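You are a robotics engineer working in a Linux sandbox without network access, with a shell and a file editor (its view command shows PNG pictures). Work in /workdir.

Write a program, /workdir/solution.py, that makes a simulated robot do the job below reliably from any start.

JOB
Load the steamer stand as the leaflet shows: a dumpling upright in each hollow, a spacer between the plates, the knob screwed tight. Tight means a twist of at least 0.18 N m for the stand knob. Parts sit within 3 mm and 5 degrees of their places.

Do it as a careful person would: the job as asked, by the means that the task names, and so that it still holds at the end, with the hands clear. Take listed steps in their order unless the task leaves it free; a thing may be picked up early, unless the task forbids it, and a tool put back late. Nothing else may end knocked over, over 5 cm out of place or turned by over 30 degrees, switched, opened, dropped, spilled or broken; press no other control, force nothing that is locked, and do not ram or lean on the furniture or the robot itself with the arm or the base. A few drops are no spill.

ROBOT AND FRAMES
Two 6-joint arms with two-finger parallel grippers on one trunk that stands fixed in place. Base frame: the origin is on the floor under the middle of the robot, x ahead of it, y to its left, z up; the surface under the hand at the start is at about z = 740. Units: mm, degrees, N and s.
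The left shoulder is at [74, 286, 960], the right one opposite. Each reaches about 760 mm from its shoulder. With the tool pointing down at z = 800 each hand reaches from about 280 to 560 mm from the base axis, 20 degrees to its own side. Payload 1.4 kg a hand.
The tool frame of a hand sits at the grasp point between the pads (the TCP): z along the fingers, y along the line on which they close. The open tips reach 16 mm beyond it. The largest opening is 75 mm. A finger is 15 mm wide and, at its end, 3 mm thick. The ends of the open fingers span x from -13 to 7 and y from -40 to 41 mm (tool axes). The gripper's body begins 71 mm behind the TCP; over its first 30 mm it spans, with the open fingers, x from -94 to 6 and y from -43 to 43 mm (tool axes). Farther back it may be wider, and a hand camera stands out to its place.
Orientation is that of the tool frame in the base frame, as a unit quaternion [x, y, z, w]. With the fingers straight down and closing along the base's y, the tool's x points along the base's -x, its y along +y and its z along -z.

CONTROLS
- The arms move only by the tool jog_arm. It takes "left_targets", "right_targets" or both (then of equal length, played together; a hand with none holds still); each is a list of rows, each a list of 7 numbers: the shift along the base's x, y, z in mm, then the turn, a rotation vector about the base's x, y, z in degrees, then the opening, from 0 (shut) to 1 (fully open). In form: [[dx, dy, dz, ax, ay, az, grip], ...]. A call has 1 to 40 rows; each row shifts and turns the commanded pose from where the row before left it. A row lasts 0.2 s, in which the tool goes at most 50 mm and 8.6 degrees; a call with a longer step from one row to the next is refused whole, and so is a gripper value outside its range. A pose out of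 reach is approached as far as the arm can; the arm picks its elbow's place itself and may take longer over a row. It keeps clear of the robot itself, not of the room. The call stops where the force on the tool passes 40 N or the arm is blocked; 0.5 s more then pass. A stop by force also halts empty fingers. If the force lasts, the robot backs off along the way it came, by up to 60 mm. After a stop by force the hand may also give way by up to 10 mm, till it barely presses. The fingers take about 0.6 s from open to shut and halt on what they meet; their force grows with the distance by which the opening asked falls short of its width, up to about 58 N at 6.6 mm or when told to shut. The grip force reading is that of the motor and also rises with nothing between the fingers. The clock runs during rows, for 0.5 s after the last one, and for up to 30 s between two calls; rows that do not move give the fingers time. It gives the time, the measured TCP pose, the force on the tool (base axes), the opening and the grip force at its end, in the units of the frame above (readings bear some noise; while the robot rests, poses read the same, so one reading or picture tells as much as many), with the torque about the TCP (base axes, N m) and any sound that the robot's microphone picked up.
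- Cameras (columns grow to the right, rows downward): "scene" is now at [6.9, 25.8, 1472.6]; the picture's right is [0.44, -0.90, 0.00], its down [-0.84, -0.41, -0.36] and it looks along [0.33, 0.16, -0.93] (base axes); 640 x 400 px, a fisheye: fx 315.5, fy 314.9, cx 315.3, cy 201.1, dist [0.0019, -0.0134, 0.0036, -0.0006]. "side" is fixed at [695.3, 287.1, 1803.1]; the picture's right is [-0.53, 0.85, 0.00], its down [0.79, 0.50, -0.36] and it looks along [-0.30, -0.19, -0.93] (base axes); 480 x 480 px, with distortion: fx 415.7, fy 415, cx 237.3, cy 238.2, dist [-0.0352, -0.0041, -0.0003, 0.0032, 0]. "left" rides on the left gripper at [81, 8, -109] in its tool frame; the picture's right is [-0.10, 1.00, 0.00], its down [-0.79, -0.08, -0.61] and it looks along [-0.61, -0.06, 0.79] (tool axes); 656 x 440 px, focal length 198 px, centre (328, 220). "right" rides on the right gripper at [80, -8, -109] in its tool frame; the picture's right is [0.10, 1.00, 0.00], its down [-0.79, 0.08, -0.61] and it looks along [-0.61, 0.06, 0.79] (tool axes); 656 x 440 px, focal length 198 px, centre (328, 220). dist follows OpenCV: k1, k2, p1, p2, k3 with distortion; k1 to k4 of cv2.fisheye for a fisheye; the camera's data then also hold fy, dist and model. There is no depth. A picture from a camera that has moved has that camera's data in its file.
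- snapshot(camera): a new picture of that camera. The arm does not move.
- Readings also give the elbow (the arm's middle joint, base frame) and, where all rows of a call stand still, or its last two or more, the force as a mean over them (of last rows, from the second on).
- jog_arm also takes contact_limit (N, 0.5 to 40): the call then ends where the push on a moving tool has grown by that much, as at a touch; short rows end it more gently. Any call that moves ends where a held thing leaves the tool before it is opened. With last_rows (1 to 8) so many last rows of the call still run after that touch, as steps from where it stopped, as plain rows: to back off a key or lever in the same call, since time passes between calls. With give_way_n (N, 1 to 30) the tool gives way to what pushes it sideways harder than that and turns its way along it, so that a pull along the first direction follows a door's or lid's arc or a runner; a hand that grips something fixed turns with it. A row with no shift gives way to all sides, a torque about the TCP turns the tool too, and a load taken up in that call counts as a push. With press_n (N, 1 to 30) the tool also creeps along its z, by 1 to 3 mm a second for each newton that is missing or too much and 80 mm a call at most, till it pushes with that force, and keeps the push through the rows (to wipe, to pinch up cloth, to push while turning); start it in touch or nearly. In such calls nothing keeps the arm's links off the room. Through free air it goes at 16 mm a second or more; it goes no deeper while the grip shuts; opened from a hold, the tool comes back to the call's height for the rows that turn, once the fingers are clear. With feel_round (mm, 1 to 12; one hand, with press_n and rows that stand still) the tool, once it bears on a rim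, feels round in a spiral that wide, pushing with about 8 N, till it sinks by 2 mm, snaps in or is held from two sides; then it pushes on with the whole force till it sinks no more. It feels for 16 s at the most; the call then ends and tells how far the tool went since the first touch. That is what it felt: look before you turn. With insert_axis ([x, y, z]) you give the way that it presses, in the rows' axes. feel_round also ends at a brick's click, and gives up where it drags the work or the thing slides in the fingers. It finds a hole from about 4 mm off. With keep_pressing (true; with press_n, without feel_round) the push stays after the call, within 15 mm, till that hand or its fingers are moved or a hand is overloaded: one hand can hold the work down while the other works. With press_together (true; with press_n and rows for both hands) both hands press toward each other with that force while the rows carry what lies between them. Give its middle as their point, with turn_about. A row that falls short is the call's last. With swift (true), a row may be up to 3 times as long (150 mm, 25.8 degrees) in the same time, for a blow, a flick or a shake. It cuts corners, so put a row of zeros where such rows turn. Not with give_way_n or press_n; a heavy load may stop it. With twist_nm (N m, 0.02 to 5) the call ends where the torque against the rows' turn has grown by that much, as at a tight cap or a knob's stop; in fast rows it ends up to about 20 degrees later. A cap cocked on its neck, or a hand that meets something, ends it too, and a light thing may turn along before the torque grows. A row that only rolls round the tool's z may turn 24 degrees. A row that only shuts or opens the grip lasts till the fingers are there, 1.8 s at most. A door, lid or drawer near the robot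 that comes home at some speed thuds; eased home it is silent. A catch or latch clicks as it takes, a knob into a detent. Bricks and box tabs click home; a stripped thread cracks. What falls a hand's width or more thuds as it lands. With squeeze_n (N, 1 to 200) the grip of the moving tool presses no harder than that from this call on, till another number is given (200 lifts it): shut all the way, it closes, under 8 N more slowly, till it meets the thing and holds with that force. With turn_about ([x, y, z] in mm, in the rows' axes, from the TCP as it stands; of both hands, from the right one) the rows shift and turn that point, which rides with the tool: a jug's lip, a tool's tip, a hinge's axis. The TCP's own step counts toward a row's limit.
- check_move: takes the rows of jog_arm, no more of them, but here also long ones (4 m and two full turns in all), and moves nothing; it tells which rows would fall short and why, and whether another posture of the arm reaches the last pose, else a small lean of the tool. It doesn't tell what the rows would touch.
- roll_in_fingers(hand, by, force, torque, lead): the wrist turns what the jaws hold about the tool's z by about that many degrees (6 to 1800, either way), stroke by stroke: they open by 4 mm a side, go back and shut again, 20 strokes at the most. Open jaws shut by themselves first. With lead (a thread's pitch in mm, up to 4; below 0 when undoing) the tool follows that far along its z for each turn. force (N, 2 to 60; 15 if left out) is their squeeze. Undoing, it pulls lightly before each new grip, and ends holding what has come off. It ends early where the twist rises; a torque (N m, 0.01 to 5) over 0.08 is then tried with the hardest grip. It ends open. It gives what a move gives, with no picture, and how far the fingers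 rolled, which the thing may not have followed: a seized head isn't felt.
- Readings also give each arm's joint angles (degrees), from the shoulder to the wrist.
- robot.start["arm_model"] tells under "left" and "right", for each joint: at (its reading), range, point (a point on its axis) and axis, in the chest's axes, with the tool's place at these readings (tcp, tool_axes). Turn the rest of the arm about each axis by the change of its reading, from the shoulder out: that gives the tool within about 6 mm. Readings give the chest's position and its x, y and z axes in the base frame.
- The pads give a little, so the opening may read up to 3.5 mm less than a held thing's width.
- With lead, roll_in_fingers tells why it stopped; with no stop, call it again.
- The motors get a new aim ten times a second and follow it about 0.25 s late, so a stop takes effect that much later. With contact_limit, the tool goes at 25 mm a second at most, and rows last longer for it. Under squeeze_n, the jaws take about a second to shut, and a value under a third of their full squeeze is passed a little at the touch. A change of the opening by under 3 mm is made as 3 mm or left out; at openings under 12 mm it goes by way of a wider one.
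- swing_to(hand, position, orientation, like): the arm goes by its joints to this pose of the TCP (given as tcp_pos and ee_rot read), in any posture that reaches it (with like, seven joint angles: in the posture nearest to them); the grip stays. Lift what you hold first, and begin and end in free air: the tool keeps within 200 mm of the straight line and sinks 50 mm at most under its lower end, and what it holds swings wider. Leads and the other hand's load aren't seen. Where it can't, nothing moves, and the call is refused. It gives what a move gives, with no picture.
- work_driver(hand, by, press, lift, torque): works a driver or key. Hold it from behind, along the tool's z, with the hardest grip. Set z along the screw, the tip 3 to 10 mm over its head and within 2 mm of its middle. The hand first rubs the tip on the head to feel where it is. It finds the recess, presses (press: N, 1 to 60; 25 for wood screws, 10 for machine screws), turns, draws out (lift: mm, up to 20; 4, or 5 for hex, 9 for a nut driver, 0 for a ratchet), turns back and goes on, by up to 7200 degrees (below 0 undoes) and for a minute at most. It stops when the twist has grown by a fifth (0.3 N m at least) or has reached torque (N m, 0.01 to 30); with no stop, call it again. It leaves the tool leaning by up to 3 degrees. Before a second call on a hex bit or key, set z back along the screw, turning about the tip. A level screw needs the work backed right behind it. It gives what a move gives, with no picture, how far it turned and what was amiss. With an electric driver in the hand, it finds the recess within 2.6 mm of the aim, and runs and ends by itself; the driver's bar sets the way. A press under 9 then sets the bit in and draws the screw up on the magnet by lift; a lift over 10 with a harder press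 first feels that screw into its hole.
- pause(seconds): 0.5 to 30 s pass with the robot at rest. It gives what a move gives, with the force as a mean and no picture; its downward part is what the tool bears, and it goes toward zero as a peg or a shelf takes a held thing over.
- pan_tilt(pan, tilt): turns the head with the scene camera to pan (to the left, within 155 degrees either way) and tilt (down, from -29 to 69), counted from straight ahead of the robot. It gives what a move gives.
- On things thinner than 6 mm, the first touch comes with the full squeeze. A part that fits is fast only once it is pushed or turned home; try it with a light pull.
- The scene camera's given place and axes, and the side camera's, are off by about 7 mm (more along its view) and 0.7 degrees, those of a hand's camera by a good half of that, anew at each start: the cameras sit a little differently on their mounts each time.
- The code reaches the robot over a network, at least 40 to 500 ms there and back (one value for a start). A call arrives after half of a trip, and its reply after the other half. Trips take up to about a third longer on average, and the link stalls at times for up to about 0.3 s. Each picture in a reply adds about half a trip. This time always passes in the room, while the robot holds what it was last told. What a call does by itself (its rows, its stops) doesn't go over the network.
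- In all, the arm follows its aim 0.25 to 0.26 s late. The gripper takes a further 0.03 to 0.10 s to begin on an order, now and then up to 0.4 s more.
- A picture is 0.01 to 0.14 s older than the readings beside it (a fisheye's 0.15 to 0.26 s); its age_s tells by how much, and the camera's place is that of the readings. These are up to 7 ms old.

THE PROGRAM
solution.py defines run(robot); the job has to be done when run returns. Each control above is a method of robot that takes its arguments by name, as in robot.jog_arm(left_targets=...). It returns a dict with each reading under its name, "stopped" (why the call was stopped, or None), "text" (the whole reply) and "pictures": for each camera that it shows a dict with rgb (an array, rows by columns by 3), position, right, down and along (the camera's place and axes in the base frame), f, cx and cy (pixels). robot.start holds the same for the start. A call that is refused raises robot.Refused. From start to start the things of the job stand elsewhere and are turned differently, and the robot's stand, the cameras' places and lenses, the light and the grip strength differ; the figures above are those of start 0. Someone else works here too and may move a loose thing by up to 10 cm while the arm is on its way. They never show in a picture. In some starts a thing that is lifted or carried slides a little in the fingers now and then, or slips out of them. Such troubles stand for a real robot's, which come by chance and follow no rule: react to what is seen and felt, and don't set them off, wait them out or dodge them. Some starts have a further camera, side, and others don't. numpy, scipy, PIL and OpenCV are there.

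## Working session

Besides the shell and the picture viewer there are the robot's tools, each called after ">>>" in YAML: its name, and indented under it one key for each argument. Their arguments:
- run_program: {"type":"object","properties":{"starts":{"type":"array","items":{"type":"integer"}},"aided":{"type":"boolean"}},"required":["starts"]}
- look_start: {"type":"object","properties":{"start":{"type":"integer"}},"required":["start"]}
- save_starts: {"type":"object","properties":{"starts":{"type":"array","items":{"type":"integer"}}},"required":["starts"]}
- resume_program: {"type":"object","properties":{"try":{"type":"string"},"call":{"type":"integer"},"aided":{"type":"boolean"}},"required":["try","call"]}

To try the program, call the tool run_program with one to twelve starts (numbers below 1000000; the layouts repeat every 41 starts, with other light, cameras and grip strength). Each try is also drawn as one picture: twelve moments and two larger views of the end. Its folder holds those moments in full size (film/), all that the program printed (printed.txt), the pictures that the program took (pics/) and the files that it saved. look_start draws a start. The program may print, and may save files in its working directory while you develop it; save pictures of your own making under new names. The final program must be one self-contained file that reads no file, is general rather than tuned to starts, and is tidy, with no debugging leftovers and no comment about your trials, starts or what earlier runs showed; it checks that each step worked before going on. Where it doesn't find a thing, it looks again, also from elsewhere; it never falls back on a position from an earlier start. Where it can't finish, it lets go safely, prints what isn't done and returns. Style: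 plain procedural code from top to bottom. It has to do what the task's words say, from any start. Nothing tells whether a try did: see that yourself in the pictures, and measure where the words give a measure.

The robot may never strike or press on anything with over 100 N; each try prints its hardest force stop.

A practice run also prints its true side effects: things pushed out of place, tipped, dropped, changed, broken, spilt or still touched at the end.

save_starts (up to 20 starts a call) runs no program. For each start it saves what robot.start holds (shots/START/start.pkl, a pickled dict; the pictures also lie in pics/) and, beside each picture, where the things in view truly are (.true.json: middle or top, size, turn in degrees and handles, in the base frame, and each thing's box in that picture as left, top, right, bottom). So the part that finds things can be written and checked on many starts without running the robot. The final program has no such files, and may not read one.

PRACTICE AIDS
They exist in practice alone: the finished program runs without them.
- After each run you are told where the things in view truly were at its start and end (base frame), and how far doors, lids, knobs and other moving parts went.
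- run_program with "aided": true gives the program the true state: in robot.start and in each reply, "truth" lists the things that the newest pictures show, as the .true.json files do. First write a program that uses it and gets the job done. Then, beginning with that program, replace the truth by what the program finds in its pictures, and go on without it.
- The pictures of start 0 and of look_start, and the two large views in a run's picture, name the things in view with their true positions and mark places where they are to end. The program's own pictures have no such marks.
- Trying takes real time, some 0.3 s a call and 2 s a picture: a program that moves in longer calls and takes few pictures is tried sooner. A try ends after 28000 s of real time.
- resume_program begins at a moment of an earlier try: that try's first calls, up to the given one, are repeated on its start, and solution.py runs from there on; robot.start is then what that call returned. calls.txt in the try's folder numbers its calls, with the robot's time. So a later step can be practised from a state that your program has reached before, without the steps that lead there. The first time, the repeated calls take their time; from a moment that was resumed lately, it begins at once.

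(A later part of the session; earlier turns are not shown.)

```bash
cd /workdir && cat src/p3_calib.py
```

```text
# ---------------------------------------------------------------- cameras

def camera_axes(picture):
    return Rotation.from_matrix(np.array([picture["right"], picture["down"], picture["along"]]).T).as_matrix()


def fisheye_radius(view, angle):
    k = view.lens["dist"]
    return angle * np.polyval([k[3], k[2], k[1], k[0], 1], angle ** 2)


def project(view, points):
    """Pixels (column, row) of points."""
    c = (points - view.place) @ view.axes
    if view.lens.get("model") == "fisheye":
        off = np.maximum(length(c[..., :2]), 1e-9)
        flat = c[..., :2] * (fisheye_radius(view, np.arctan2(off, c[..., 2])) / off)[..., None]
    else:
        flat = c[..., :2] / np.maximum(c[..., 2:], 1e-3)
    return flat * view.focal + view.centre


def rays(view, pixels):
    """Directions in the table's frame through pixels."""
    flat = (np.asarray(pixels, float) - view.centre) / view.focal
    if view.lens.get("model") == "fisheye":
        angles = np.linspace(0, 1.45, 300)
        angle = np.interp(length(flat), fisheye_radius(view, angles), angles)
        flat = unit(flat) * np.tan(angle)[..., None]
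    return unit(np.concatenate([flat, np.ones(flat.shape[:-1] + (1,))], -1)) @ view.axes.T


def on_level(view, directions, z):
    """Where rays from the camera meet the level z."""
    return view.place + directions * ((z - view.place[2]) / np.minimum(directions[..., 2], -1e-3))[..., None]


def sample(image, pixels, outside=np.nan):
    """The image's values at an array of pixels with two leading dimensions."""
    pixels = np.clip(pixels, -9, 9999).astype(np.float32)
    return cv2.remap(image, pixels[..., 0], pixels[..., 1], cv2.INTER_LINEAR,
                     borderMode=cv2.BORDER_CONSTANT, borderValue=(outside,) * 4)


def level_grid(middle, half, step, z):
    """A square of points on a level; x runs along the columns, y along the rows."""
    ticks = np.arange(-half, half + step / 2, step)
    x, y = np.meshgrid(middle[0] + ticks, middle[1] + ticks)
    return np.dstack([x, y, np.full_like(x, z)])


def new_view(camera):
    """Take a picture, with the camera's pose as far as the readings tell it."""
    picture = W.robot.snapshot(camera=camera)["pictures"][camera]
    view = Record(camera=camera, rgb=picture["rgb"].astype(np.float32), lens=picture,
                  focal=np.array([picture["f"], picture.get("fy", picture["f"])]),
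                  centre=np.array([picture["cx"], picture["cy"]]) - 0.5,
                  place=np.array(picture["position"], float), axes=camera_axes(picture))
    if camera in HANDS:
        arm = W.arms[camera]
        view.q, view.way, view.width = arm.q.copy(), arm.way.copy(), arm.width
        view.place, view.axes = lens_pose(arm, arm.errors, *tool_pose(arm))
    return view


def lens_pose(arm, errors, place, axes):
    return place + axes @ (arm.lens + errors[4, :3]), axes @ turn(errors[4, 3:]) @ arm.lens_axes


# ---------------------------------------------------------------- calibration on the table top

def table_mask(view):
    red, green, blue = np.moveaxis(cv2.GaussianBlur(view.rgb, (0, 0), 1.2) + 4, -1, 0)
    mask = (red > 1.25 * green) & (blue > 0.62 * green) & (red > 25)
    return cv2.morphologyEx(mask.astype(np.uint8), cv2.MORPH_OPEN, np.ones((3, 3)))


def find_marks(view):
    """Find marks in the table's mottle, in a picture that is first laid flat on the table."""
    height = view.place[2] - TABLE
    step = 1.25 if view.camera in HANDS else 2.0
    middle = view.place + 0.5 * height * unit(view.axes[:, 2] * [1, 1, 0])
    grid = level_grid(middle, min(2.6 * height, 320 * step), step, TABLE)
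    pixels = project(view, grid)
    grey = cv2.GaussianBlur(np.log(view.rgb @ np.float32([0.5, 0.35, 0.15]) + 5), (0, 0), 0.6)
    valid = sample(cv2.erode(table_mask(view), np.ones((5, 5))).astype(np.float32), pixels, 0) > 0.99
    detail = np.minimum(length(np.gradient(pixels, axis=0)), length(np.gradient(pixels, axis=1)))
    valid = (valid & (detail > 0.35) & (length(grid - view.place) < 3.5 * height)).astype(np.float32)
    view.mark_rays, view.mark_looks = np.zeros((0, 3)), np.zeros((0, 128), np.float32)
    if valid.sum() < 500:
        return
    flat = sample(grey, pixels, 0) * valid
    fine, coarse = (cv2.GaussianBlur(flat, (0, 0), mm / step) / (cv2.GaussianBlur(valid, (0, 0), mm / step) + 1e-6)
                    for mm in (1.0, 9.0))
    mottle = (fine - coarse) * valid
    image = np.clip(128 + 45 * mottle / (mottle[valid > 0].std() + 1e-6), 0, 255).astype(np.uint8)
    finder = cv2.SIFT_create(contrastThreshold=0.03, enable_precise_upscale=True)
    keys = finder.detect(image, cv2.erode(valid.astype(np.uint8), np.ones((9, 9))))
    keys, looks = finder.compute(image, sorted(keys, key=lambda k: -k.response * k.size)[:1500])
    if keys:
        spots = grid[0, 0] + step * np.array([[*k.pt, 0] for k in keys])
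        view.mark_rays, view.mark_looks = unit(spots - view.place) @ view.axes, looks


def mark_places(view):
    return on_level(view, view.mark_rays @ view.axes.T, TABLE)[:, :2]


def match_marks(places, looks, other_places, other_looks, gate):
    """Index pairs of marks that look alike, lie within gate of each other and agree on one mapping."""
    none = np.zeros(0, int), np.zeros(0, int)
    if len(places) < 12 or len(other_places) < 12:
        return none
    near = cKDTree(places).sparse_distance_matrix(cKDTree(other_places), gate, output_type="ndarray")
    i, j = near["i"], near["j"]
    unlike = np.concatenate([length(looks[i[k:k + 50000]] - other_looks[j[k:k + 50000]])
                             for k in range(0, len(i) + 1, 50000)])
    order = np.argsort(unlike)
    order = order[unlike[order] < 230]
    order = order[np.unique(i[order], return_index=True)[1]]
    if len(order) < 12:
        return none
    i, j = i[order], j[order]
    _, agree = cv2.findHomography(places[i], other_places[j], cv2.RANSAC, 1.5)
    agree = np.zeros(len(i), bool) if agree is None else agree.ravel() > 0
    return (i[agree], j[agree]) if agree.sum() >= 12 else none


def marks_and_slopes(view, which):
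    """Where marks lie on the table, and how that changes as the camera shifts and turns."""
    directions = view.mark_rays[which] @ view.axes.T
    spots = on_level(view, directions, TABLE)
    by_shift = np.eye(3)[:2] - directions[:, :2, None] / directions[:, 2:, None] * UP
    by_turn = np.cross((spots - view.place)[:, None], by_shift) * np.pi / 180
    return spots[:, :2], np.concatenate([by_shift, by_turn], 2)


def nudge_view(view, change):
    view.place, view.axes = view.place + change[:3], turn(change[3:]) @ view.axes


def align_views(views):
    """Adjust the cameras' poses till all pictures agree on the table's marks. Returns the linked views."""
    links = []
    for a, one in enumerate(views):
        for b, other in enumerate(views[:a]):
            i, j = match_marks(mark_places(one), one.mark_looks, mark_places(other), other.mark_looks, 75)
            if len(i) >= 20:
                links.append((a, b, i, j))
    given = [(view.place, view.axes) for view in views]
    for tolerance in (30, 30, 10, 3, 1, 1, 1, 1):
        normal, pull = np.eye(6 * len(views)) / 100, np.zeros(6 * len(views))
        for n, (view, (place, axes)) in enumerate(zip(views, given)):
            pull[6 * n:6 * n + 6] = np.r_[view.place - place, turn_of(view.axes @ axes.T)] / 100
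        for a, b, i, j in links:
            (spots, slopes), (other_spots, other_slopes) = marks_and_slopes(views[a], i), marks_and_slopes(views[b], j)
            miss = spots - other_spots
            slope = np.concatenate([slopes, -other_slopes], 2)
            # Misses count relative to the cameras' height, or shrinking the scene would pay.
            slope[:, :, [2, 8]] -= miss[:, :, None] / (views[a].place[2] + views[b].place[2] - 2 * TABLE)
            weight = 1 / (0.25 + (length(miss) / tolerance) ** 2)
            index = np.r_[6 * a:6 * a + 6, 6 * b:6 * b + 6]
            normal[np.ix_(index, index)] += np.einsum("n,nki,nkj->ij", weight, slope, slope)
            pull[index] += np.einsum("n,nki,nk->i", weight, slope, miss)
        for view, change in zip(views, -np.linalg.solve(normal, pull).reshape(-1, 6)):
            nudge_view(view, change)
    linked = {links[0][0]} if links else set()
    for _ in views:
        linked |= {n for a, b, _, _ in links if a in linked or b in linked for n in (a, b)}
    return [views[n] for n in sorted(linked)]


def reframe(place, axes, frame):
    """A camera pose after the map is shifted, turned and scaled within the table's plane."""
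    pivot, rotation = np.array([400, 0, TABLE]), about(2, frame[2])
    return pivot + (place - pivot) @ rotation.T * (1 + frame[3] / 100) + [frame[0], frame[1], 0], rotation @ axes


def fit_arms(free_frame=False):
    """Fit both arms' errors to the camera poses seen so far. Returns the map's fitted frame."""
    data = {}
    for name, arm in W.arms.items():
        q, way, place, axes = (np.array(column) for column in zip(*W.sightings[name]))
        data[name] = (q, way, gravity_torque(arm, q), forward(arm, q)[0], place, axes)

    def unpack(x):
        errors = {name: ERRORS[:, 0] + ERRORS[:, 1] * x[7 + 36 * n:43 + 36 * n].reshape(6, 6) for n, name in enumerate(HANDS)}
        return x[:4] * free_frame, x[4:7] * STAND_LEAN_SPREAD, errors

    def misses(x):
        frame, lean, errors = unpack(x)
        out = [x[:4] * 0.01, x[4:]]
        for name, arm in W.arms.items():
            q, way, torque, read, seen_place, seen_axes = data[name]
            place, axes, _ = forward(arm, q + joint_error(errors[name], torque, way))
            rotation, shift = mounting(arm, errors[name], lean)
            out.append((place @ rotation.T + shift - read).mean(0)[:2] / 5 * free_frame)
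            place, axes = lens_pose(arm, errors[name], place @ rotation.T + shift, rotation @ axes)
            seen_place, seen_axes = reframe(seen_place, seen_axes, frame)
            miss = np.c_[(seen_place - place) / 0.45, turn_of(seen_axes @ axes.transpose(0, 2, 1)) / 0.09].ravel()
            out.append(miss / (1 + (miss / 3) ** 2) ** 0.25)
        return np.concatenate(out)

    W.fit = least_squares(misses, W.fit, method="lm", max_nfev=900 if free_frame else 170).x
    frame, W.lean, errors = unpack(W.fit)
    for name, arm in W.arms.items():
        arm.errors = errors[name]
    return frame


def remember_marks(view):
    """Add the view's marks to the map, where it has few so far."""
    places = mark_places(view)
    fresh = np.ones(len(places), bool)
    if len(W.map_places) and len(places):
        fresh = cKDTree(W.map_places).query_ball_point(places, 8, return_length=True) < 12
    W.map_places = np.vstack([W.map_places, places[fresh]])
    W.map_looks = np.vstack([W.map_looks, view.mark_looks[fresh]])


def locate_view(view, gate):
    """Correct a view's pose by the map. Returns how well the marks fix it, as mm of doubt."""
    find_marks(view)
    i, j = match_marks(mark_places(view), view.mark_looks, W.map_places, W.map_looks, gate)
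    if len(i) < 15:
        return np.inf
    place, axes = view.place, view.axes
    trust = (np.array([1, 1, 1, 5, 5, 5]) / (gate / 5)) ** 2
    for tolerance in (10, 2, 0.7, 0.7):
        spots, slope = marks_and_slopes(view, i)
        miss = spots - W.map_places[j]
        weight = 1 / (0.4 + (length(miss) / tolerance) ** 2)
        normal = np.einsum("n,nki,nkj->ij", weight, slope, slope) + np.diag(trust)
        pull = np.einsum("n,nki,nk->i", weight, slope, miss) + trust * np.r_[view.place - place, turn_of(view.axes @ axes.T)]
        nudge_view(view, -np.linalg.solve(normal, pull))
    return np.sqrt(np.trace(np.linalg.inv(normal)[:3, :3]))


def look(arm):
    """A hand camera's picture with its true pose; each one also refines the arm's calibration."""
    arm.drift = np.zeros(3)
    view = new_view(arm.name)
    doubt = locate_view(view, 12)
    if doubt < 0.6:
        remember_marks(view)
        W.sightings[arm.name].append((view.q, view.way, view.place, view.axes))
        fit_arms()
    if doubt < 1.2:
        arm.drift = view_tool_pose(arm, view)[0] - tool_pose(arm)[0]
    else:
        view.place, view.axes = lens_pose(arm, arm.errors, *tool_pose(arm))
    view.tool, view.doubt = view_tool_pose(arm, view), doubt
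    classify(view)
    return view


def view_tool_pose(arm, view):
    axes = view.axes @ (turn(arm.errors[4, 3:]) @ arm.lens_axes).T
    return view.place - axes @ (arm.lens + arm.errors[4, :3]), axes


def swing(arm, q):
    """Move high above everything by the joints."""
    follow(arm, np.linspace(arm.q, q, 40)[1:])


# Survey poses as bearing and distance from the arm's foot (inward positive), height, heading and tilt.
SURVEY = [(5, 330, 1000, 0, 15), (10, 400, 985, -70, 10), (25, 400, 990, -35, 25), (45, 430, 1040, -15, 35),
          (50, 330, 985, -75, -5), (40, 300, 985, 10, 0), (25, 390, 985, 80, 0), (10, 380, 1000, 50, 25),
          (-12, 380, 990, 20, 15)]


def calibrate():
    """Survey the table with both hand cameras, map its marks and fit the arms' errors."""
    views = []
    for arm in W.arms.values():
        place, axes = tool_pose(arm)
        rise = motor_angles(arm, at_height(arm.foot + 0.85 * (place - arm.foot), 1030), attitude(bearing(place - arm.foot), 25))
        follow(arm, np.vstack([np.linspace(arm.q, rise, 20), np.linspace(rise, PARKED, 20)]))
    for arm in W.arms.values():
        for inward, distance, z, heading, tilt in SURVEY:
            way = -arm.side * inward
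            swing(arm, motor_angles(arm, at_height(arm.foot + distance * toward(way), z), attitude(way - arm.side * heading, tilt)))
            views.append(new_view(arm.name))
            find_marks(views[-1])
        swing(arm, PARKED)
    views = align_views(views)
    for view in views:
        W.sightings[view.camera].append((view.q, view.way, view.place, view.axes))
    if min(len(seen) for seen in W.sightings.values()) < 4:
        raise Trouble("the table's pattern could not be followed, so the arms are not calibrated")
    frame = fit_arms(free_frame=True)
    W.sightings = {name: [] for name in HANDS}
    for view in views:
        view.place, view.axes = reframe(view.place, view.axes, frame)
        W.sightings[view.camera].append((view.q, view.way, view.place, view.axes))
        find_marks(view)
        remember_marks(view)


def wake(robot):
    W.robot, W.random, W.tray, W.things = robot, np.random.default_rng(0), None, []
    W.lean, W.fit = np.zeros(3), np.zeros(79)
    W.arms = {name: new_arm(name, robot.start) for name in HANDS}
    W.sightings = {name: [] for name in HANDS}
    W.map_places, W.map_looks = np.zeros((0, 2)), np.zeros((0, 128), np.float32)
```

```bash
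cd /workdir && cat src/p4_things.py
```

```text
# ---------------------------------------------------------------- shapes

# Every part is round. Its outline is given as (radius, height above its base).
PROFILES = {
    "stand": [(62, 2.6), (13.5, 15), (12, 23)],
    "rod": [(4, 0), (4, 168)],
    "plate": [(63, 0), (76, 11), (84, 11), (84, 12.2), (12, 12.2), (12, 28)],
    "spacer": [(11, 0), (11, 23), (10, 24)],
    "knob": [(11, 0), (11, 9), (14.7, 13), (14.7, 29), (12, 32)],
    "dumpling": [(12, 0), (15.8, 2.5), (18.2, 6.5), (19.2, 11.5), (18.8, 16), (16.8, 21.5), (12.8, 27), (7.5, 32), (3.2, 36), (1.5, 39)]}
HEIGHT = {kind: profile[-1][1] for kind, profile in PROFILES.items()}
RADIUS = {kind: max(r for r, _ in profile) for kind, profile in PROFILES.items()}
DECK, HOLLOW_RADIUS, HOLLOW_FLOOR = 12.2, 49.0, 1.0
STEAM_HOLES = np.array([r * toward(90.0 * k + angle) + DECK * UP for k in range(4)
                        for r, angle in [(58, 0), (66, -5), (66, 5), (75, -9), (75, 0), (75, 9)]])
NEAR = 45.0  # distances beyond this are of no interest


def surface_points(kind, around):
    return np.array([r * toward(a) + z * UP for r, z in PROFILES[kind] for a in np.arange(around) * 360 / around])


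def distance_table(kind):
    """Signed distance to a part's surface by radius and height, in half millimetres."""
    half = np.array(PROFILES[kind], np.float32)
    polygon = np.vstack([half, half[::-1] * np.float32([-1, 1])])
    return np.array([[-cv2.pointPolygonTest(polygon, (r, z), True) for z in np.arange(-NEAR, HEIGHT[kind] + NEAR, 0.5)]
                     for r in np.arange(0, RADIUS[kind] + NEAR, 0.5)])


CLOUDS = {kind: surface_points(kind, 72) for kind in PROFILES}
DISTANCES = {kind: distance_table(kind) for kind in PROFILES}


def new_thing(kind, place, axes=None):
    return Record(kind=kind, place=np.array(place, float), axes=np.eye(3) if axes is None else axes, done=False)


def on_thing(thing, points):
    return thing.place + points @ thing.axes.T


def surface_distance(thing, points):
    local = (points - thing.place) @ thing.axes
    return map_coordinates(DISTANCES[thing.kind], [2 * length(local[..., :2]), 2 * (local[..., 2] + NEAR)], order=1, mode="nearest")


def lean_of(thing):
    return np.degrees(np.arccos(np.clip(thing.axes[2, 2], -1, 1)))


def with_rod(things):
    return things + [new_thing("rod", thing.place, thing.axes) for thing in things if thing.kind == "stand"]


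def hand_blocks(side, width):
    """The gripper as convex blocks in the tool's axes, each the corners of a lower and an upper rectangle."""
    def rectangle(x0, x1, y0, y1, z):
        return [(x0, y0, z), (x1, y0, z), (x1, y1, z), (x0, y1, z)]
    gap, lens = width / 2, 8 * side
    blocks = [[rectangle(-3, 7, s * gap, s * (gap + 3), 16), rectangle(-13, 7, s * gap, s * (gap + 6.5), 0)] for s in (1, -1)]
    blocks += [[rectangle(-13, 7, s * gap, s * (gap + 6.5), 0), rectangle(-66, 7, s * (gap + 2), s * (gap + 24), -62)] for s in (1, -1)]
    boxes = [(-94, 7, -gap - 24, gap + 24, -63, -72), (-94, 6, -43, 43, -72, -101), (-72, -16, -28, 28, -101, -200),
             (-16, 78, lens - 9, lens + 9, -118, -130), (75, 100, lens - 13, lens + 13, -108, -134)]
    return np.array(blocks + [[rectangle(*box[:4], box[4]), rectangle(*box[:4], box[5])] for box in boxes], float)


# ---------------------------------------------------------------- seeing the parts

def ramp(value, zero, one):
    return np.clip((value - zero) / (one - zero), 0, 1)


def classify(view):
    """Grade each pixel as pale (steel, dough), brass, dark or leaf, with the table's red as the standard."""
    table = table_mask(view) > 0
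    standard = np.median(view.rgb[table], 0) if table.sum() > 2000 else np.float32([110, 62, 53])
    red, green, blue = np.moveaxis(cv2.GaussianBlur(view.rgb, (0, 0), 0.5) * np.float32([110, 62, 53]) / standard + 0.5, -1, 0)
    dark = ramp(np.maximum(red, green), 78, 36)
    leaf = ramp(red / green, 0.98, 0.74) * ramp(blue / green, 0.85, 0.7)
    pale = ramp(green / red, 0.66, 0.88) * (1 - leaf)
    brass = ramp(blue / green, 0.72, 0.4) * ramp(red / green, 1.0, 1.15)
    view.grades = {"leaf": leaf, "spacer": brass, "knob": np.maximum(dark, pale * ramp(green, 110, 80)),
                   "plate": pale, "stand": pale, "dumpling": pale * (1 - dark),
                   "table": 1 - np.maximum.reduce([pale, brass, dark, leaf])}


def paint(mask, view, points, border):
    hull = cv2.convexHull(np.clip(np.round(project(view, points)), -5000, 5000).astype(np.int32))
    cv2.fillConvexPoly(mask, hull, 0)
    cv2.polylines(mask, [hull], True, 0, 2 * border + 1)


def in_sight(view, others):
    """1 where a pixel shows neither the gripper nor one of these things."""
    mask = np.ones(view.rgb.shape[:2], np.float32)
    if view.camera in HANDS:
        place, axes = view.tool
        for block in hand_blocks(W.arms[view.camera].side, view.width)[:7]:
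            paint(mask, view, place + block.reshape(-1, 3) @ axes.T, 2)
    for other in with_rod(others):
        points = on_thing(other, CLOUDS[other.kind][::3])
        if ((points - view.place) @ view.axes[:, 2]).min() > 15:
            paint(mask, view, points, 1)
    return mask


def outline(view, thing, count=80):
    """Points of a thing that make its silhouette, and the outward normals there in the picture."""
    cloud = on_thing(thing, CLOUDS[thing.kind])
    pixels = project(view, cloud)
    loop = cv2.convexHull(pixels.astype(np.float32), returnPoints=False).ravel()
    steps = pixels[np.roll(loop, -1)] - pixels[loop]
    run = np.r_[0, np.cumsum(length(steps))]
    at = np.interp((np.arange(count) + 0.5) / count * run[-1], run, np.arange(len(run)))
    edge = np.minimum(at.astype(int), len(loop) - 1)
    points = cloud[loop][edge] + (at - edge)[:, None] * (cloud[np.roll(loop, -1)] - cloud[loop])[edge]
    real = surface_distance(thing, points) < 0.5
    return points[real], (unit(steps)[edge] @ np.array([[0, -1], [1, 0]]))[real]


def moved(thing, change, pivot):
    """A thing shifted (first three numbers) and turned about a pivot (last three)."""
    rotation = turn(change[3:])
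    return new_thing(thing.kind, pivot + change[:3] + rotation @ (thing.place - pivot), rotation @ thing.axes)


def pixel_slopes(view, points, freedom, pivot):
    """How the pixels of points move with each freedom, a row of shift and turn."""
    motion = freedom[:, None, :3] + np.cross(np.radians(freedom[:, None, 3:]), points - pivot)
    return np.moveaxis(project(view, points + 0.01 * motion) - project(view, points), 0, -1) * 100


def fit_outline(view, thing, freedom, others=(), pivot=None):
    """Move a thing till its silhouette fits. Returns it, the share of the outline in sight, and the share of that which fits."""
    pivot = thing.place if pivot is None else pivot
    mask, grade = in_sight(view, list(others)), view.grades[thing.kind].astype(np.float32)
    scale = view.focal[0] / length(thing.place - view.place)
    amounts = np.zeros(len(freedom))
    for reach in (12, 6, 3, 1.5, 1.5):
        points, normals = outline(view, moved(thing, amounts @ freedom, pivot))
        span = int(2 * min(reach, 0.7 * RADIUS[thing.kind]) * scale) + 7
        along = np.arange(-span, span + 1) / 2
        lines = project(view, points)[:, None] + along[:, None] * normals[:, None]
        values, clear = sample(grade, lines, 0), sample(mask, lines, 0) > 0.9
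        sums = np.pad(np.cumsum(values, 1), ((0, 0), (1, 0))) / 5
        inside, outside = sums[:, 5:-5] - sums[:, :-10], sums[:, 10:] - sums[:, 5:-5]
        usable = np.lib.stride_tricks.sliding_window_view(clear, 10, axis=1).all(-1)
        where = along[4:-5] + 0.25
        best = np.argmax((inside - outside) * usable - 0.15 * abs(where) / along[-1], 1)[:, None]
        contrast = np.take_along_axis((inside - outside) * usable, best, 1)[:, 0]
        miss = where[best[:, 0]] + 2.5 * (np.take_along_axis(inside + outside, best, 1)[:, 0] - 1).clip(-0.3, 0.3)
        slope = np.einsum("nk,nkf->nf", normals, pixel_slopes(view, points, freedom, pivot))
        start, left = amounts, miss
        for tolerance in (reach * scale, 0.5 * reach * scale, 0.3 * reach * scale + 0.3):
            weight = ramp(contrast, 0.3, 0.55) / (1 + (left / tolerance) ** 2)
            amounts = np.linalg.solve(slope.T * weight @ slope + np.eye(len(freedom)), slope.T * weight @ (miss + slope @ start))
            left = miss - slope @ (amounts - start)
    seen = usable[:, len(where) // 2]
    fits = seen & (contrast > 0.35) & (abs(left) < 0.8 + 0.9 * scale)
    return moved(thing, amounts @ freedom, pivot), seen.mean(), fits.sum() / max(seen.sum(), 1)


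def fit_holes(view, plate, freedom, others=(), search=6.0, yaws=np.arange(-45, 45, 1.0)):
    """Move a plate till its steam holes fit. Returns it and the number of holes that do."""
    grey = cv2.GaussianBlur(np.log(view.rgb.mean(2) + 8), (0, 0), 0.5)
    size = 2 * int(2.6 * view.focal[0] / length(plate.place - view.place)) + 3
    spots = cv2.morphologyEx(grey, cv2.MORPH_BLACKHAT, np.ones((size, size))) * in_sight(view, list(others))
    flat = sample(spots, project(view, on_thing(plate, level_grid((0, 0), 100, 1.0, DECK))), 0)
    flat = np.minimum(flat, 0.6)
    flat = cv2.GaussianBlur(flat, (0, 0), 1.2) - cv2.GaussianBlur(flat, (0, 0), 3.0)
    shifts = level_grid((100, 100), search, 1.0, 0).reshape(-1, 1, 3)
    scores = np.array([sample(flat, shifts + STEAM_HOLES @ about(2, yaw).T, 0).sum(1) for yaw in yaws])
    yaw, shift = np.unravel_index(np.argmax(scores), scores.shape)
    found = new_thing("plate", on_thing(plate, shifts[shift, 0] - [100, 100, 0]), plate.axes @ about(2, yaws[yaw]))
    pivot, amounts = on_thing(found, 20 * UP), np.zeros(len(freedom))
    patch = level_grid((0, 0), 4, 0.5, 0).reshape(-1, 3)
    patch = patch[length(patch) <= 4]
    for tolerance in (2.0, 1.0, 0.4, 0.3):
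        now = moved(found, amounts @ freedom, pivot)
        points = on_thing(now, STEAM_HOLES)
        pixels = project(view, points[:, None] + patch @ now.axes.T)
        values = sample(spots, pixels, 0)
        peak = values.max(1)
        core = np.maximum(values - 0.4 * peak[:, None], 0) + 1e-9
        miss = (core[..., None] * pixels).sum(1) / core.sum(1)[:, None] - project(view, points)
        round_spot = (peak > 0.15) & ((core > 1e-6).mean(1) < 0.5)
        weight = round_spot / (1 + (length(miss) / tolerance) ** 2) ** 2 / 0.04
        slope = pixel_slopes(view, points, freedom, pivot)
        amounts = np.linalg.solve(np.einsum("n,nki,nkj->ij", weight, slope, slope) + np.eye(len(freedom)),
                                  np.einsum("n,nki,nk->i", weight, slope, miss + slope @ amounts))
    return moved(found, amounts @ freedom, pivot), int((round_spot & (length(miss) < 0.5)).sum())


SLIDING = 30 * np.eye(6)[:2]
SLIDING_AND_SPINNING = np.diag([30, 30, 0.3, 0.1, 0.1, 30])


def support_height(place):
    """The level that a loose thing stands on here: the table or the tray's leaf."""
    return TABLE + 4 * (W.tray is not None and cv2.pointPolygonTest(W.tray, tuple(map(float, place[:2])), False) > 0)


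def find_standing(view, kind, middle, half, others=()):
    """Upright things of a kind within a square of the table, the best fitting first."""
    radius = RADIUS[kind]
    step = radius / 7
    grid = level_grid(middle, half + 2 * radius, step, TABLE + min(0.5 * HEIGHT[kind], 0.8 * radius))
    pixels = project(view, grid)
    flat, clear = sample(view.grades[kind].astype(np.float32), pixels, 0), sample(in_sight(view, list(others)), pixels, 0)
    away = length(level_grid((0, 0), 12, 1, 0)) / 7
    disc, ring = (cv2.filter2D(flat * clear, -1, np.float32(k)) / (cv2.filter2D(clear, -1, np.float32(k)) + 0.1 * k.sum())
                  for k in (away < 0.8, (away > 1.25) & (away < 1.7)))
    score = disc - ring
    peaks = (score == cv2.dilate(score, np.ones((11, 11)))) & (score > 0.3)
    found = []
    for spot in grid[peaks][np.argsort(-score[peaks])][:40]:
        thing, seen, fits = fit_outline(view, new_thing(kind, at_height(spot, support_height(spot))), SLIDING, others)
        thing, seen, fits = fit_outline(view, thing, SLIDING, others) if fits > 0.3 else (thing, seen, fits)
        if seen > 0.4 and fits > 0.6 and all(length(thing.place - other.place) > radius for _, other in found):
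            found.append((fits * (1 + seen) + flat[tuple(np.argwhere((grid == spot).all(-1))[0])] / 10, thing))
    return [thing for _, thing in sorted(found, key=lambda pair: -pair[0])]


# ---------------------------------------------------------------- the layout, from the head camera

PLAN = level_grid((450, 100), 900, 4.0, TABLE)  # the cells of the maps of the table


def plan_value(cells, points):
    index = np.clip(np.rint((points[..., :2] - PLAN[0, 0, :2]) / 4).astype(int), 0, len(PLAN) - 1)
    return cells[index[..., 1], index[..., 0]]


def distance_from(cells):
    return 4 * cv2.distanceTransform(np.uint8(~cells), cv2.DIST_L2, 5) - 2


def largest_patch(cells):
    _, labels, stats, _ = cv2.connectedComponentsWithStats(np.uint8(cells))
    return labels == 1 + np.argmax(stats[1:, cv2.CC_STAT_AREA]) if len(stats) > 1 else cells


def filled(polygon):
    corners = np.rint((polygon.reshape(-1, 2) - PLAN[0, 0, :2]) / 4).astype(np.int32)
    return cv2.fillConvexPoly(np.zeros(PLAN.shape[:2], np.uint8), corners, 1) > 0


def head_view(pan=10, tilt=55):
    W.robot.pan_tilt(pan=pan, tilt=tilt)
    W.robot.pause(seconds=0.5)
    view = new_view("scene")
    locate_view(view, 60)
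    classify(view)
    return view


def map_fixtures(view):
    """Map the table's extent, the tray and whatever else stands in the way."""
    pixels = project(view, PLAN)
    bare, leaf, pale = (sample(view.grades[name].astype(np.float32), pixels, 0) > 0.5 for name in ("table", "leaf", "plate"))
    table = filled(cv2.convexHull(np.float32(PLAN[largest_patch(cv2.erode(np.uint8(bare), np.ones((3, 3))))][:, :2])))
    leaf = largest_patch(sample(view.grades["leaf"].astype(np.float32), project(view, PLAN + 4 * UP), 0) * table > 0.5)
    if leaf.sum() < 1000:
        raise Trouble("the tray is not in sight")
    middle, size, angle = cv2.minAreaRect(np.float32(PLAN[leaf][:, :2]))
    W.tray = cv2.boxPoints((middle, size, angle))
    tray = filled(cv2.boxPoints((middle, np.add(size, 30), angle)))
    unknown = cv2.morphologyEx(np.uint8(table & pale & ~tray), cv2.MORPH_CLOSE, np.ones((5, 5))) > 0
    leaflet = largest_patch(unknown)
    leaflet = filled(cv2.convexHull(np.float32(PLAN[leaflet][:, :2]))) if leaflet.sum() > 2200 else leaflet & False
    crossbar = (PLAN[..., 0] < 166) & (abs(PLAN[..., 1]) < 430)
    shoulders = np.minimum(*(length((PLAN - arm.foot)[..., :2]) for arm in W.arms.values())) < 65
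    W.walls = [(distance_from(tray & ~filled(W.tray)), 0, TABLE + 13), (distance_from(leaflet), 0, TABLE + 240),
               (distance_from(crossbar), 805, 882), (distance_from(shoulders), 805, 1010)]
    W.room_on_table, W.room_on_leaf = distance_from(~table | tray | leaflet), distance_from(~filled(W.tray))
    W.room_above_table = distance_from(tray | leaflet)
```

```bash
cd /workdir && cat src/p5_plan.py ex3.py src/dev.py
```

```text
# ---------------------------------------------------------------- keeping clear

def hand_points(arm, width):
    """Points on the gripper's surface, about a centimetre apart, in the tool's axes."""
    points = []
    for corners in hand_blocks(arm.side, width):
        sizes = [length(corners[1, 1] - corners[1, 0]), length(corners[1, 3] - corners[1, 0]), length(corners[1, 0] - corners[0, 0])]
        shares = np.stack(np.meshgrid(*(np.linspace(0, 1, int(size / 11) + 2) for size in sizes)), -1).reshape(-1, 3)
        u, v, w = shares[(abs(shares - 0.5) == 0.5).any(1)].T[..., None]
        lower, upper = (c[0] + u * (c[1] - c[0]) + v * (c[3] - c[0]) for c in corners)
        points.append(lower + w * (upper - lower))
    return np.vstack(points)


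def gaps_at(points, solids, floor):
    """Distances of points from these solids and the fixtures; the table and the plates count only where floor is set."""
    gaps = np.where(floor, np.minimum(points[..., 2] - TABLE, NEAR), NEAR)
    for distances, bottom, top in W.walls:
        off = abs(points[..., 2] - (bottom + top) / 2) - (top - bottom) / 2
        near = off < NEAR
        gaps[near] = np.minimum(gaps[near], np.maximum(plan_value(distances, points[near]), off[near]))
    for solid in with_rod(solids):
        half = RADIUS[solid.kind] + NEAR + HEIGHT[solid.kind] * length(solid.axes[:2, 2])
        near = (points[..., 2] < solid.place[2] + HEIGHT[solid.kind] + NEAR) & (floor | (solid.kind != "plate"))
        near[near] = (abs(points[near][:, :2] - solid.place[:2]) < half).all(1)
        gaps[near] = np.minimum(gaps[near], surface_distance(solid, points[near]) - 1)
    return gaps


def clearance(arm, places, axes, width, solids, load=None, close=False):
    """For each pose, the joints' spare angle and the least gap to anything. In close work the fingertips may touch down."""
    q = motor_angles(arm, places, axes)
    spare, gaps = spare_angle(arm, q), np.zeros(len(places))
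    good = spare > 0
    if good.any():
        body = hand_points(arm, width)
        if load:
            body = np.vstack([body, on_thing(load, surface_points(load.kind, 8 + int(RADIUS[load.kind] / 2)))])
        points = places[good, None] + body @ axes[good].transpose(0, 2, 1)
        gaps[good] = gaps_at(points, solids, np.broadcast_to(~(close & (body[:, 2] > -2)), points.shape[:2])).min(1)
        elbow, pitch, wrist = forward(arm, q[good] + arm.errors[0])[2]
        links = np.stack([elbow, (elbow + pitch) / 2, (elbow + 3 * pitch) / 4, pitch, wrist, 1.4 * wrist - 0.4 * pitch], 1)
        room = gaps_at(links[:, 1:] - 25 * UP, solids, np.ones((good.sum(), 5), bool)).min(1)
        gaps[good] = np.minimum(gaps[good], np.where(room < NEAR - 1, room - 20, NEAR))
    return spare, gaps


def obstacles(but=None):
    held = [arm.load.thing for arm in W.arms.values() if arm.load]
    return [thing for thing in W.things if thing is not but and all(thing is not other for other in held)]


# ---------------------------------------------------------------- finding a way

def as_node(arm, place, axes):
    """A pose as bearing and distance from the arm's foot, height, heading counted from that bearing, and tilt."""
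    way, heading = bearing(place - arm.foot), bearing(axes[:, 1]) - 90
    tilt = np.degrees(np.arctan2(axes[:, 2] @ toward(heading), -axes[2, 2]))
    return np.array([way, length((place - arm.foot)[:2]), place[2], wrap(heading - way), tilt])


def node_poses(arm, nodes):
    places = arm.foot * [1, 1, 0] + nodes[:, 1:2] * toward(nodes[:, 0]) + nodes[:, 2:3] * UP
    return places, attitude(nodes[:, 0] + nodes[:, 3], nodes[:, 4])


def find_way(arm, start, goal, margin):
    """A short chain of nodes that keeps a margin (less near its ends), with the gaps along it; or None."""
    scale, solids = np.array([7, 1, 1, 1.8, 2.5]), obstacles()

    def measure(nodes):
        return clearance(arm, *node_poses(arm, nodes), max(arm.opening, arm.width), solids, arm.load)

    ends = np.array([start, goal])
    end_spare, end_gaps = measure(ends)

    def check(nodes):
        spare, gaps = measure(nodes)
        away = length((nodes[:, None] - ends) * scale)
        return (spare > min(2, end_spare.min() - 0.5)) & (gaps > np.minimum(margin, (end_gaps - 3 + 0.2 * away).min(1))), gaps

    low, high = ends.min(0), ends.max(0)
    scattered = W.random.uniform(np.minimum(low - [20, 0, 0, 25, 0], [999, 290, 999, 0, 99]),
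                                 np.maximum(high + [20, 0, 0, 25, 0], [-999, 420, 1040, 0, -99]), (110, 5))
    beside = [end + [way, out, up, 0, 0] for end in ends for up in (25, 70, 130) for way, out in [(0, 0), (0, -60), (0, -130), (9, 0), (-9, 0)]]
    nodes = np.vstack([beside, scattered])
    nodes = np.vstack([ends, nodes[check(nodes)[0]]])
    costs, known = length((nodes[:, None] - nodes) * scale) + 25, {}
    for _ in range(250):
        total, before = dijkstra(costs, indices=0, return_predecessors=True)
        if not np.isfinite(total[1]):
            return None
        chain = [1]
        while chain[0]:
            chain.insert(0, before[chain[0]])
        for a, b in zip(chain, chain[1:]):
            if (a, b) not in known:
                line = np.linspace(nodes[a], nodes[b], int(costs[a, b] / 11))[1:]
                good, gaps = check(line)
                known[a, b] = line, gaps
                if not good.all():
                    costs[a, b] = costs[b, a] = 0
                    break
        else:
            return [np.concatenate(part) for part in zip(*(known[edge] for edge in zip(chain, chain[1:])))]
    return None


def travel(arm, place, axes):
    """Go to a pose round everything, slowly where there is little room."""
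    now = tool_pose(arm)
    start, goal = as_node(arm, *now), as_node(arm, place, axes)
    for margin in (26, 26, 16, 9):
        way = find_way(arm, start, goal, margin)
        if way is not None:
            break
    else:
        raise Trouble(f"no way for the {arm.name} arm to {np.round(place)}")
    nodes, gaps = way
    places, level = node_poses(arm, nodes)
    rolls = turn_of(np.array([now[1], axes]) @ node_poses(arm, np.array([start, goal]))[1].transpose(0, 2, 1))
    share = np.arange(1, len(nodes) + 1)[:, None] / len(nodes)
    pace = np.clip(minimum_filter1d(gaps, 5) / 40, 0.25, 1.0)
    follow(arm, through(arm, places, turn((1 - share) * rolls[0] + share * rolls[1]) @ level), pace)


def park(arm):
    if abs(arm.q - PARKED).max() > 4:
        travel(arm, *true_pose(arm, PARKED))


def make_room_for(arm):
    for other in W.arms.values():
        if other is not arm:
            park(other)


# ---------------------------------------------------------------- choosing a hold

# How each part is held: the fingertips' height above its base, its width there, the squeeze in N,
# and the tilts of the tool that may be used, the best first.
HOLDS = {
    "stand": Record(tips=140, width=8, squeeze=30, tilts=(20, 30, 40, 48)),
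    "plate": Record(tips=14.5, width=24, squeeze=40, tilts=(-13, -20, 0, 15, 30, 42)),
    "spacer": Record(tips=8, width=22, squeeze=20, tilts=(-13, 0, 15, 30, 42, 50, 54)),
    "knob": Record(tips=14, width=29, squeeze=20, tilts=(0, 15, 30, 42, 50, 54)),
    "dumpling": Record(tips=9.5, width=38, squeeze=4, tilts=(0, 12, -12, 24, -24, 35, 45))}
HEADINGS = np.arange(-180, 180, 10.0)
HOVER = 45.0


def ideal_load(kind, tilt):
    """Where a part sits in the tool's axes when it is taken at this tilt."""
    axes = attitude(0, tilt)
    anchor = np.array([2 + 5 * np.clip(tilt / 35, -1, 1), 0, 16])
    rise = -min((np.array([[-3, 0, 16], [7, 0, 16]]) - anchor) @ axes[2])
    return new_thing(kind, anchor - (HOLDS[kind].tips + rise) * axes[2], axes.T)


def pose_for(load, base, heading):
    """The tool's pose that has its load upright on base, for any array of headings."""
    tilt = np.degrees(np.arctan2(-load.axes[0, 2], -load.axes[2, 2]))
    level = attitude(0, tilt)
    axes = about(2, heading) @ upright(level @ load.axes[:, 2]) @ level
    return base - axes @ load.place, axes


def heading_costs(arm, load, base, rise, slack, solids, headings=HEADINGS):
    """How awkward each heading is for going straight down onto base from so high; inf where it won't do."""
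    places, axes = pose_for(load, base, headings)
    spare, gaps = np.full(len(headings), np.inf), np.full(len(headings), np.inf)
    for up in (rise, 0):
        spare = np.minimum(spare, spare_angle(arm, motor_angles(arm, places + up * UP, axes)))
    for up in np.linspace(0, rise, int(rise / 30) + 2):
        good = (spare > 1.5) & (gaps > 3)
        if good.any():
            found = clearance(arm, places[good] + up * UP, axes[good], HOLDS[load.kind].width + slack, solids, close=True)[1]
            gaps[good] = np.minimum(gaps[good], found)
    costs = 25 / np.clip(spare, 1, 25) + 40 / np.clip(gaps, 1, 14) + abs(wrap(headings - bearing(base - arm.foot))) / 90
    return np.where((spare > 1.5) & (gaps > 3), costs, np.inf)
def spot(view,thing):
    others=obstacles(thing)
    found,seen,fits=fit_outline(view,thing,SLIDING,others); n=0
    if thing.kind=='plate': found,n=fit_holes(view,found,SLIDING_AND_SPINNING,others); found.place[2]=thing.place[2]
    say('spot',thing.kind,found.place,found.place-thing.place,'%.2f %.2f'%(seen,fits),n,'doubt %.2f'%view.doubt); thing.place,thing.axes=found.place,found.axes
def err(arm,place,axes,msg):
    p,a=tool_pose(arm); say(msg,p-place,turn_of(a@axes.T),'F',arm.force)
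def come_down(arm,place,axes):
    glide(arm,place+14*UP,axes); err(arm,place+14*UP,axes,'pre'); glide(arm,place,axes,.15); err(arm,place,axes,'down'); settle(arm,place,axes,1.0); err(arm,place,axes,'settled')
def in_tool(arm,thing,tool):
    l=new_thing(thing.kind,(thing.place-tool[0])@tool[1],tool[1].T@thing.axes); l.thing=thing; return l
def best(arm,load,base,rise,solids):
    c=heading_costs(arm,load,base,rise,14,solids); return HEADINGS[np.argmin(c)],c.min()
def weigh(arm,msg):
    r=W.robot.pause(seconds=1); say(msg,{k:v for k,v in r.items() if arm.name in k and ('force' in k or 'torque' in k or 'width' in k)})
def take(arm,thing,tilt,heading=None):
    hold=HOLDS[thing.kind]; load=ideal_load(thing.kind,tilt); jaws(arm,hold.width+(14 if thing.kind!='stand' else 30))
    if heading is None: heading,c=best(arm,load,thing.place,HOVER,obstacles(thing)); say('heading',heading,c)
    place,axes=pose_for(load,thing.place,heading); travel(arm,place+HOVER*UP,axes); err(arm,place+HOVER*UP,axes,'hover')
    spot(look(arm),thing); place,axes=pose_for(load,thing.place,heading); come_down(arm,place,axes)
    say('width',jaws(arm,0,hold.squeeze)); arm.load=in_tool(arm,thing,tool_pose(arm)); arm.load.place[1]=load.place[1]; look(arm); weigh(arm,'gripped')
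    glide(arm,place+25*UP,axes,.3); err(arm,place+25*UP,axes,'lifted'); weigh(arm,'lifted'); return heading
def held_pose(arm,view):
    t=new_thing(arm.load.kind,view.tool[0]+view.tool[1]@arm.load.place,view.tool[1]@arm.load.axes)
    f,n=fit_holes(view,t,np.diag([5,5,5,5,5,5.]),yaws=np.arange(-8,9.)); l=in_tool(arm,f,view.tool); l.thing=arm.load.thing
    say('in hand',n,l.place-arm.load.place,turn_of(l.axes@arm.load.axes.T),'doubt %.2f'%view.doubt); arm.load=l
def body(robot):
    wake(robot); calibrate(); L,R=W.arms['left'],W.arms['right']
    print(L.errors[[0,4,5]],R.errors[[0,4,5]],W.lean,sep='\n')
    v=tag(head_view(),'head'); map_fixtures(v)
    for k in ('stand','plate','spacer','knob','dumpling'):
        F=find_standing(v,k,(500,100),600); W.things+=F; say(k,[f.place[:2].round().tolist() for f in F[:4]],len(F))
    st=W.things[0]; h=take(L,st,30); look(L)
    goal=np.array([345,20,740.]); place,axes=pose_for(L.load,goal,bearing(goal-L.foot)); travel(L,place+25*UP,axes); look(L); come_down(L,place,axes)
    jaws(L,40); L.load=None; st.place=goal; glide(L,place+60*UP,axes); spot(look(L),st)
    pl=min((t for t in W.things if t.kind=='plate'),key=lambda t:length(t.place-goal))
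    take(L,pl,-13); held_pose(L,look(L))
    # underside, seen by the right hand
    travel(L,np.array([370,200,900.]),attitude(-60,-13)); held_pose(L,look(L))
    c=tool_pose(L); glide(L,np.array([440,170,980.]),attitude(-55,40)); held_pose(L,look(L))
    travel(R,np.array([500,-80,900.]),attitude(85,45)); look(R); glide(R,np.array([520,-10,900.]),attitude(90,70)); look(R); glide(R,np.array([500,-80,900.]),attitude(85,45)); park(R)
    glide(L,*c)
    h,c=best(L,L.load,at_height(st.place,763),160,[t for t in obstacles()]); say('thread heading',h,c)
    place,axes=pose_for(L.load,at_height(st.place,925),h); travel(L,place,axes); held_pose(L,look(L))
    place,axes=pose_for(L.load,at_height(st.place,914),h); glide(L,place,axes,.15); err(L,place,axes,'over'); settle(L,place,axes,.5,L.load.place,8); err(L,place,axes,'settled'); held_pose(L,look(L))
    for z in (905,895,875,840,800,770,763):
        place,axes=pose_for(L.load,at_height(st.place,z),h); glide(L,place,axes,.15,False); err(L,place,axes,'z %d'%z)
        if z in (895,840,763): held_pose(L,look(L))
    jaws(L,38); L.load=None; pl.place=at_height(st.place,763); glide(L,place+170*UP,axes,.3); v=look(L); f,n=fit_holes(v,pl,np.diag([5,5,5,5,5,30.])); say(f.place,turn_of(f.axes),n)
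    print(L.trailing)


# ---- development only
import pickle as _pk, time as _tm, traceback as _tb
np.set_printoptions(precision=2, suppress=True, linewidth=170)
CALLS = []; VIEWS = []
class Proxy:
    def __init__(s, robot):
        s.r = robot; s.start = robot.start; s.Refused = robot.Refused; s.truth = {}; s.n = 0; s.shots = 0; s.time = 0; s.last = robot.start
        CALLS.append(('start', {}, robot.start))
    def __getattr__(s, name):
        def call(**kw):
            s.n += 1
            try: r = getattr(s.r, name)(**kw)
            except s.Refused as e:
                CALLS.append((name, {**kw, 'why': str(e)}, 'refused')); print('   [%d] refused %s' % (s.n, e)); raise
            s.time = r.get('time', s.time); s.last = r
            for p in (r.get('pictures') or {}).values(): p['shot'] = s.shots; s.shots += 1
            rr = dict(r)
            if rr.get('pictures'):
                rr['pictures'] = {c: {**p, 'rgb': None} for c, p in rr['pictures'].items()}
            CALLS.append((name, kw, rr))
            extra = [l for l in r['text'].split('\n') if not l.startswith(('left_', 'right_', 'chest', 'head', 'time', 'taken', 'left joints', 'right joints'))]
            if extra: print('   [%d] %s' % (s.n, ' / '.join(extra)[:400]))
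            return r
        return call
def tag(view, name):
    VIEWS.append(dict(tag=name, call=W.robot.n, camera=view.camera, place=view.place, axes=view.axes, focal=view.focal, centre=view.centre,
        lens={k: v for k, v in view.lens.items() if k != 'rgb'}, shot=view.lens['shot'],
        tool=view_tool_pose(W.arms[view.camera], view) if view.camera in HANDS else None, width=getattr(view, 'width', None)))
    return view
def say(*a):
    print('[%d %.0fs]' % (W.robot.n, W.robot.time), *a)
def truth(name):
    return [np.array(t['centre']) for t in W.robot.start.get('truth', []) if t['name'] == name]
def dev_run(robot, body):
    t = _tm.time(); c = _tm.process_time()
    try: body(Proxy(robot))
    except Exception: print(_tb.format_exc()[-900:])
    finally:
        if type(robot).__name__ != 'Replay':
            _pk.dump(CALLS, open('calls.pkl', 'wb')); _pk.dump(VIEWS, open('views.pkl', 'wb'))
        print('real %.0f cpu %.0f' % (_tm.time() - t, _tm.process_time() - c))
_look = look
def look(arm):
    import inspect
    return tag(_look(arm), inspect.stack()[1].function)
```

>>> run_program:
  starts: [0]
  aided: true

```text
start 0: the program ran to its end; ended at 241 s after 109 calls; force stops 0; side effects: none; picture: runs/012_start0/film.png
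truly, at the start (base frame, mm): steamer stand middle [475.0, 20.0, 824.0], turned 41.0 degrees; steamer plate middle [346.0, 215.0, 754.0], turned -90.0 degrees; rice dumpling middle [315.0, -153.0, 764.0], turned -86.0 degrees; rice dumpling middle [319.0, -221.0, 764.0], turned -49.0 degrees; rice dumpling middle [324.0, -288.0, 764.0], turned -12.0 degrees; rice dumpling middle [328.0, -356.0, 764.0], turned 25.0 degrees; brass spacer middle [636.0, -52.0, 752.0], turned -112.0 degrees; steamer plate middle [382.0, 470.0, 754.0], turned -95.0 degrees; rice dumpling middle [382.0, -148.0, 764.0], turned -49.0 degrees; rice dumpling middle [387.0, -216.0, 764.0], turned -12.0 degrees; rice dumpling middle [392.0, -284.0, 764.0], turned 25.0 degrees; rice dumpling middle [396.0, -352.0, 764.0], turned 62.0 degrees; brass spacer middle [605.0, -131.0, 752.0], turned -62.0 degrees; steamer plate middle [518.0, 315.0, 754.0], turned -50.0 degrees; rice dumpling middle [450.0, -144.0, 764.0], turned -12.0 degrees; rice dumpling middle [455.0, -211.0, 764.0], turned 25.0 degrees
truly, at the end (base frame, mm): steamer stand middle [345.0, 17.0, 824.0], turned 26.0 degrees; steamer plate middle [345.0, 17.0, 776.0], turned 131.0 degrees; rice dumpling middle [315.0, -153.0, 764.0], turned -86.0 degrees; rice dumpling middle [319.0, -221.0, 764.0], turned -49.0 degrees; rice dumpling middle [324.0, -288.0, 764.0], turned -12.0 degrees; rice dumpling middle [328.0, -356.0, 764.0], turned 25.0 degrees; brass spacer middle [636.0, -52.0, 752.0], turned -112.0 degrees; steamer plate middle [382.0, 470.0, 754.0], turned -95.0 degrees; rice dumpling middle [382.0, -148.0, 764.0], turned -49.0 degrees; rice dumpling middle [387.0, -216.0, 764.0], turned -12.0 degrees; rice dumpling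 middle [392.0, -284.0, 764.0], turned 25.0 degrees; rice dumpling middle [396.0, -352.0, 764.0], turned 62.0 degrees; brass spacer middle [605.0, -131.0, 752.0], turned -62.0 degrees; steamer plate middle [518.0, 315.0, 754.0], turned -50.0 degrees; rice dumpling middle [450.0, -144.0, 764.0], turned -12.0 degrees; rice dumpling middle [455.0, -211.0, 764.0], turned 25.0 degrees
 ] [0.77 0.62 0.  ] 0.56 0.98 0 doubt 0.22
[67 148s] heading -20.0 3.9454445578282784
[68 152s] hover [ 2.01 -0.01 -0.14] [-0.13 -0.43  0.2 ] F [-0.1  0.2  1.2]
[69 152s] spot plate [346.21 218.28 740.  ] [0.98 0.64 0.  ] 0.84 1.00 20 doubt 0.11
[70 154s] pre [-1.32  0.9  -0.49] [-0.04  0.15 -0.05] F [0.2 0.3 0.4]
[71 156s] down [-1.7   0.96 -1.32] [0.06 0.27 0.01] F [0.  0.6 0.6]
[73 157s] settled [ 0.04  0.35 -0.36] [ 0.01 -0.23  0.33] F [ 0.3  0.2 -0.9]
[75 160s] width 21.8
[77 162s] gripped {'left_contact_force': [0.7, 0.1, 0.5], 'left_mean force': [1.12, -0.08, -0.05], 'left_torque': [-0.01, 0.05, 0.0], 'left_width': 21.8, 'left_finger_force': 34.9}
[78 164s] lifted [-1.    0.55  2.77] [ 0.07  0.32 -0.04] F [ 0.5  0.5 -2.3]
[79 166s] lifted {'left_contact_force': [-0.3, 1.4, -2.6], 'left_mean force': [-0.15, 0.5, -2.21], 'left_torque': [0.01, -0.01, 0.05], 'left_width': 21.8, 'left_finger_force': 34.7}
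[80 166s] in hand 18 [-0.2   0.34  1.07] [ 0.18  0.14 -0.62] doubt 0.09
[82 169s] in hand 18 [-0.03  0.02 -0.12] [ 0.03  0.06 -0.02] doubt 0.26
[84 177s] in hand 18 [ 0.01  0.01 -0.  ] [ 0.06  0.13 -0.06] doubt 0.71
[91 208s] thread heading -160.0 10.223128289722428
[93 215s] in hand 18 [ 0.01 -0.02 -0.02] [-0.16 -0.3  -0.28] doubt 0.37
[94 217s] over [-1.31 -0.01  0.09] [-0.03  0.19 -0.11] F [-0.4  0.4 -0.6]
[95 218s] settled [-0.36  0.04  0.03] [ 0.03 -0.15  0.02] F [-0.8  0.4 -0.5]
[96 218s] in hand 18 [ 0.02 -0.08  0.06] [-0.02  0.02 -0.02] doubt 0.33
[97 220s] z 905 [-0.17  0.72 -1.14] [ 0.01 -0.14  0.14] F [ 1.3 -0.1 -0.5]
[98 222s] z 895 [-0.01  0.49  0.2 ] [0.19 0.   0.17] F [ 0.8 -0.1 -0.6]
[99 222s] in hand 18 [-0.04 -0.01 -0.01] [-0.04 -0.04 -0.02] doubt 0.22
[100 224s] z 875 [ 0.08 -0.   -0.49] [ 0.15  0.15 -0.21] F [ 0.  -0.5 -0.8]
[101 227s] z 840 [-0.41 -0.41  0.72] [ 0.15  0.04 -0.07] F [-0.2 -0.4  0.3]
[102 227s] in hand 18 [ 0.   -0.03 -0.03] [ 0.03 -0.01 -0.03] doubt 0.20
[103 231s] z 800 [-0.68  0.19  0.82] [-0.03 -0.08  0.04] F [ 0.8  0.4 -0.3]
[104 233s] z 770 [-1.01  0.22  0.38] [-0.14 -0.1   0.02] F [ 1.  -1.1 -0.8]
[105 234s] z 763 [-0.18 -0.49  0.5 ] [-0.13 -0.11 -0.11] F [ 0.5  0.2 -0.7]
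[106 234s] in hand 18 [-0.02 -0.03 -0.08] [ 0.04 -0.03 -0.02] doubt 0.20
[109 241s] [345.66  20.09 761.54] [ 0.02 -0.02 40.78] 21
[[ 0.27  0.    0.09  0.    0.  ]
 [ 0.21  0.12 -0.04 -0.01 -0.47]
 [ 0.35  0.11 -0.07  0.01 -0.8 ]
 [ 0.48  0.39 -0.12 -0.05 -4.07]
 [ 0.54 -0.01  0.12 -0.05 -3.71]
 [ 0.62  0.    0.07  0.   -5.15]]
real 122 cpu 35
```

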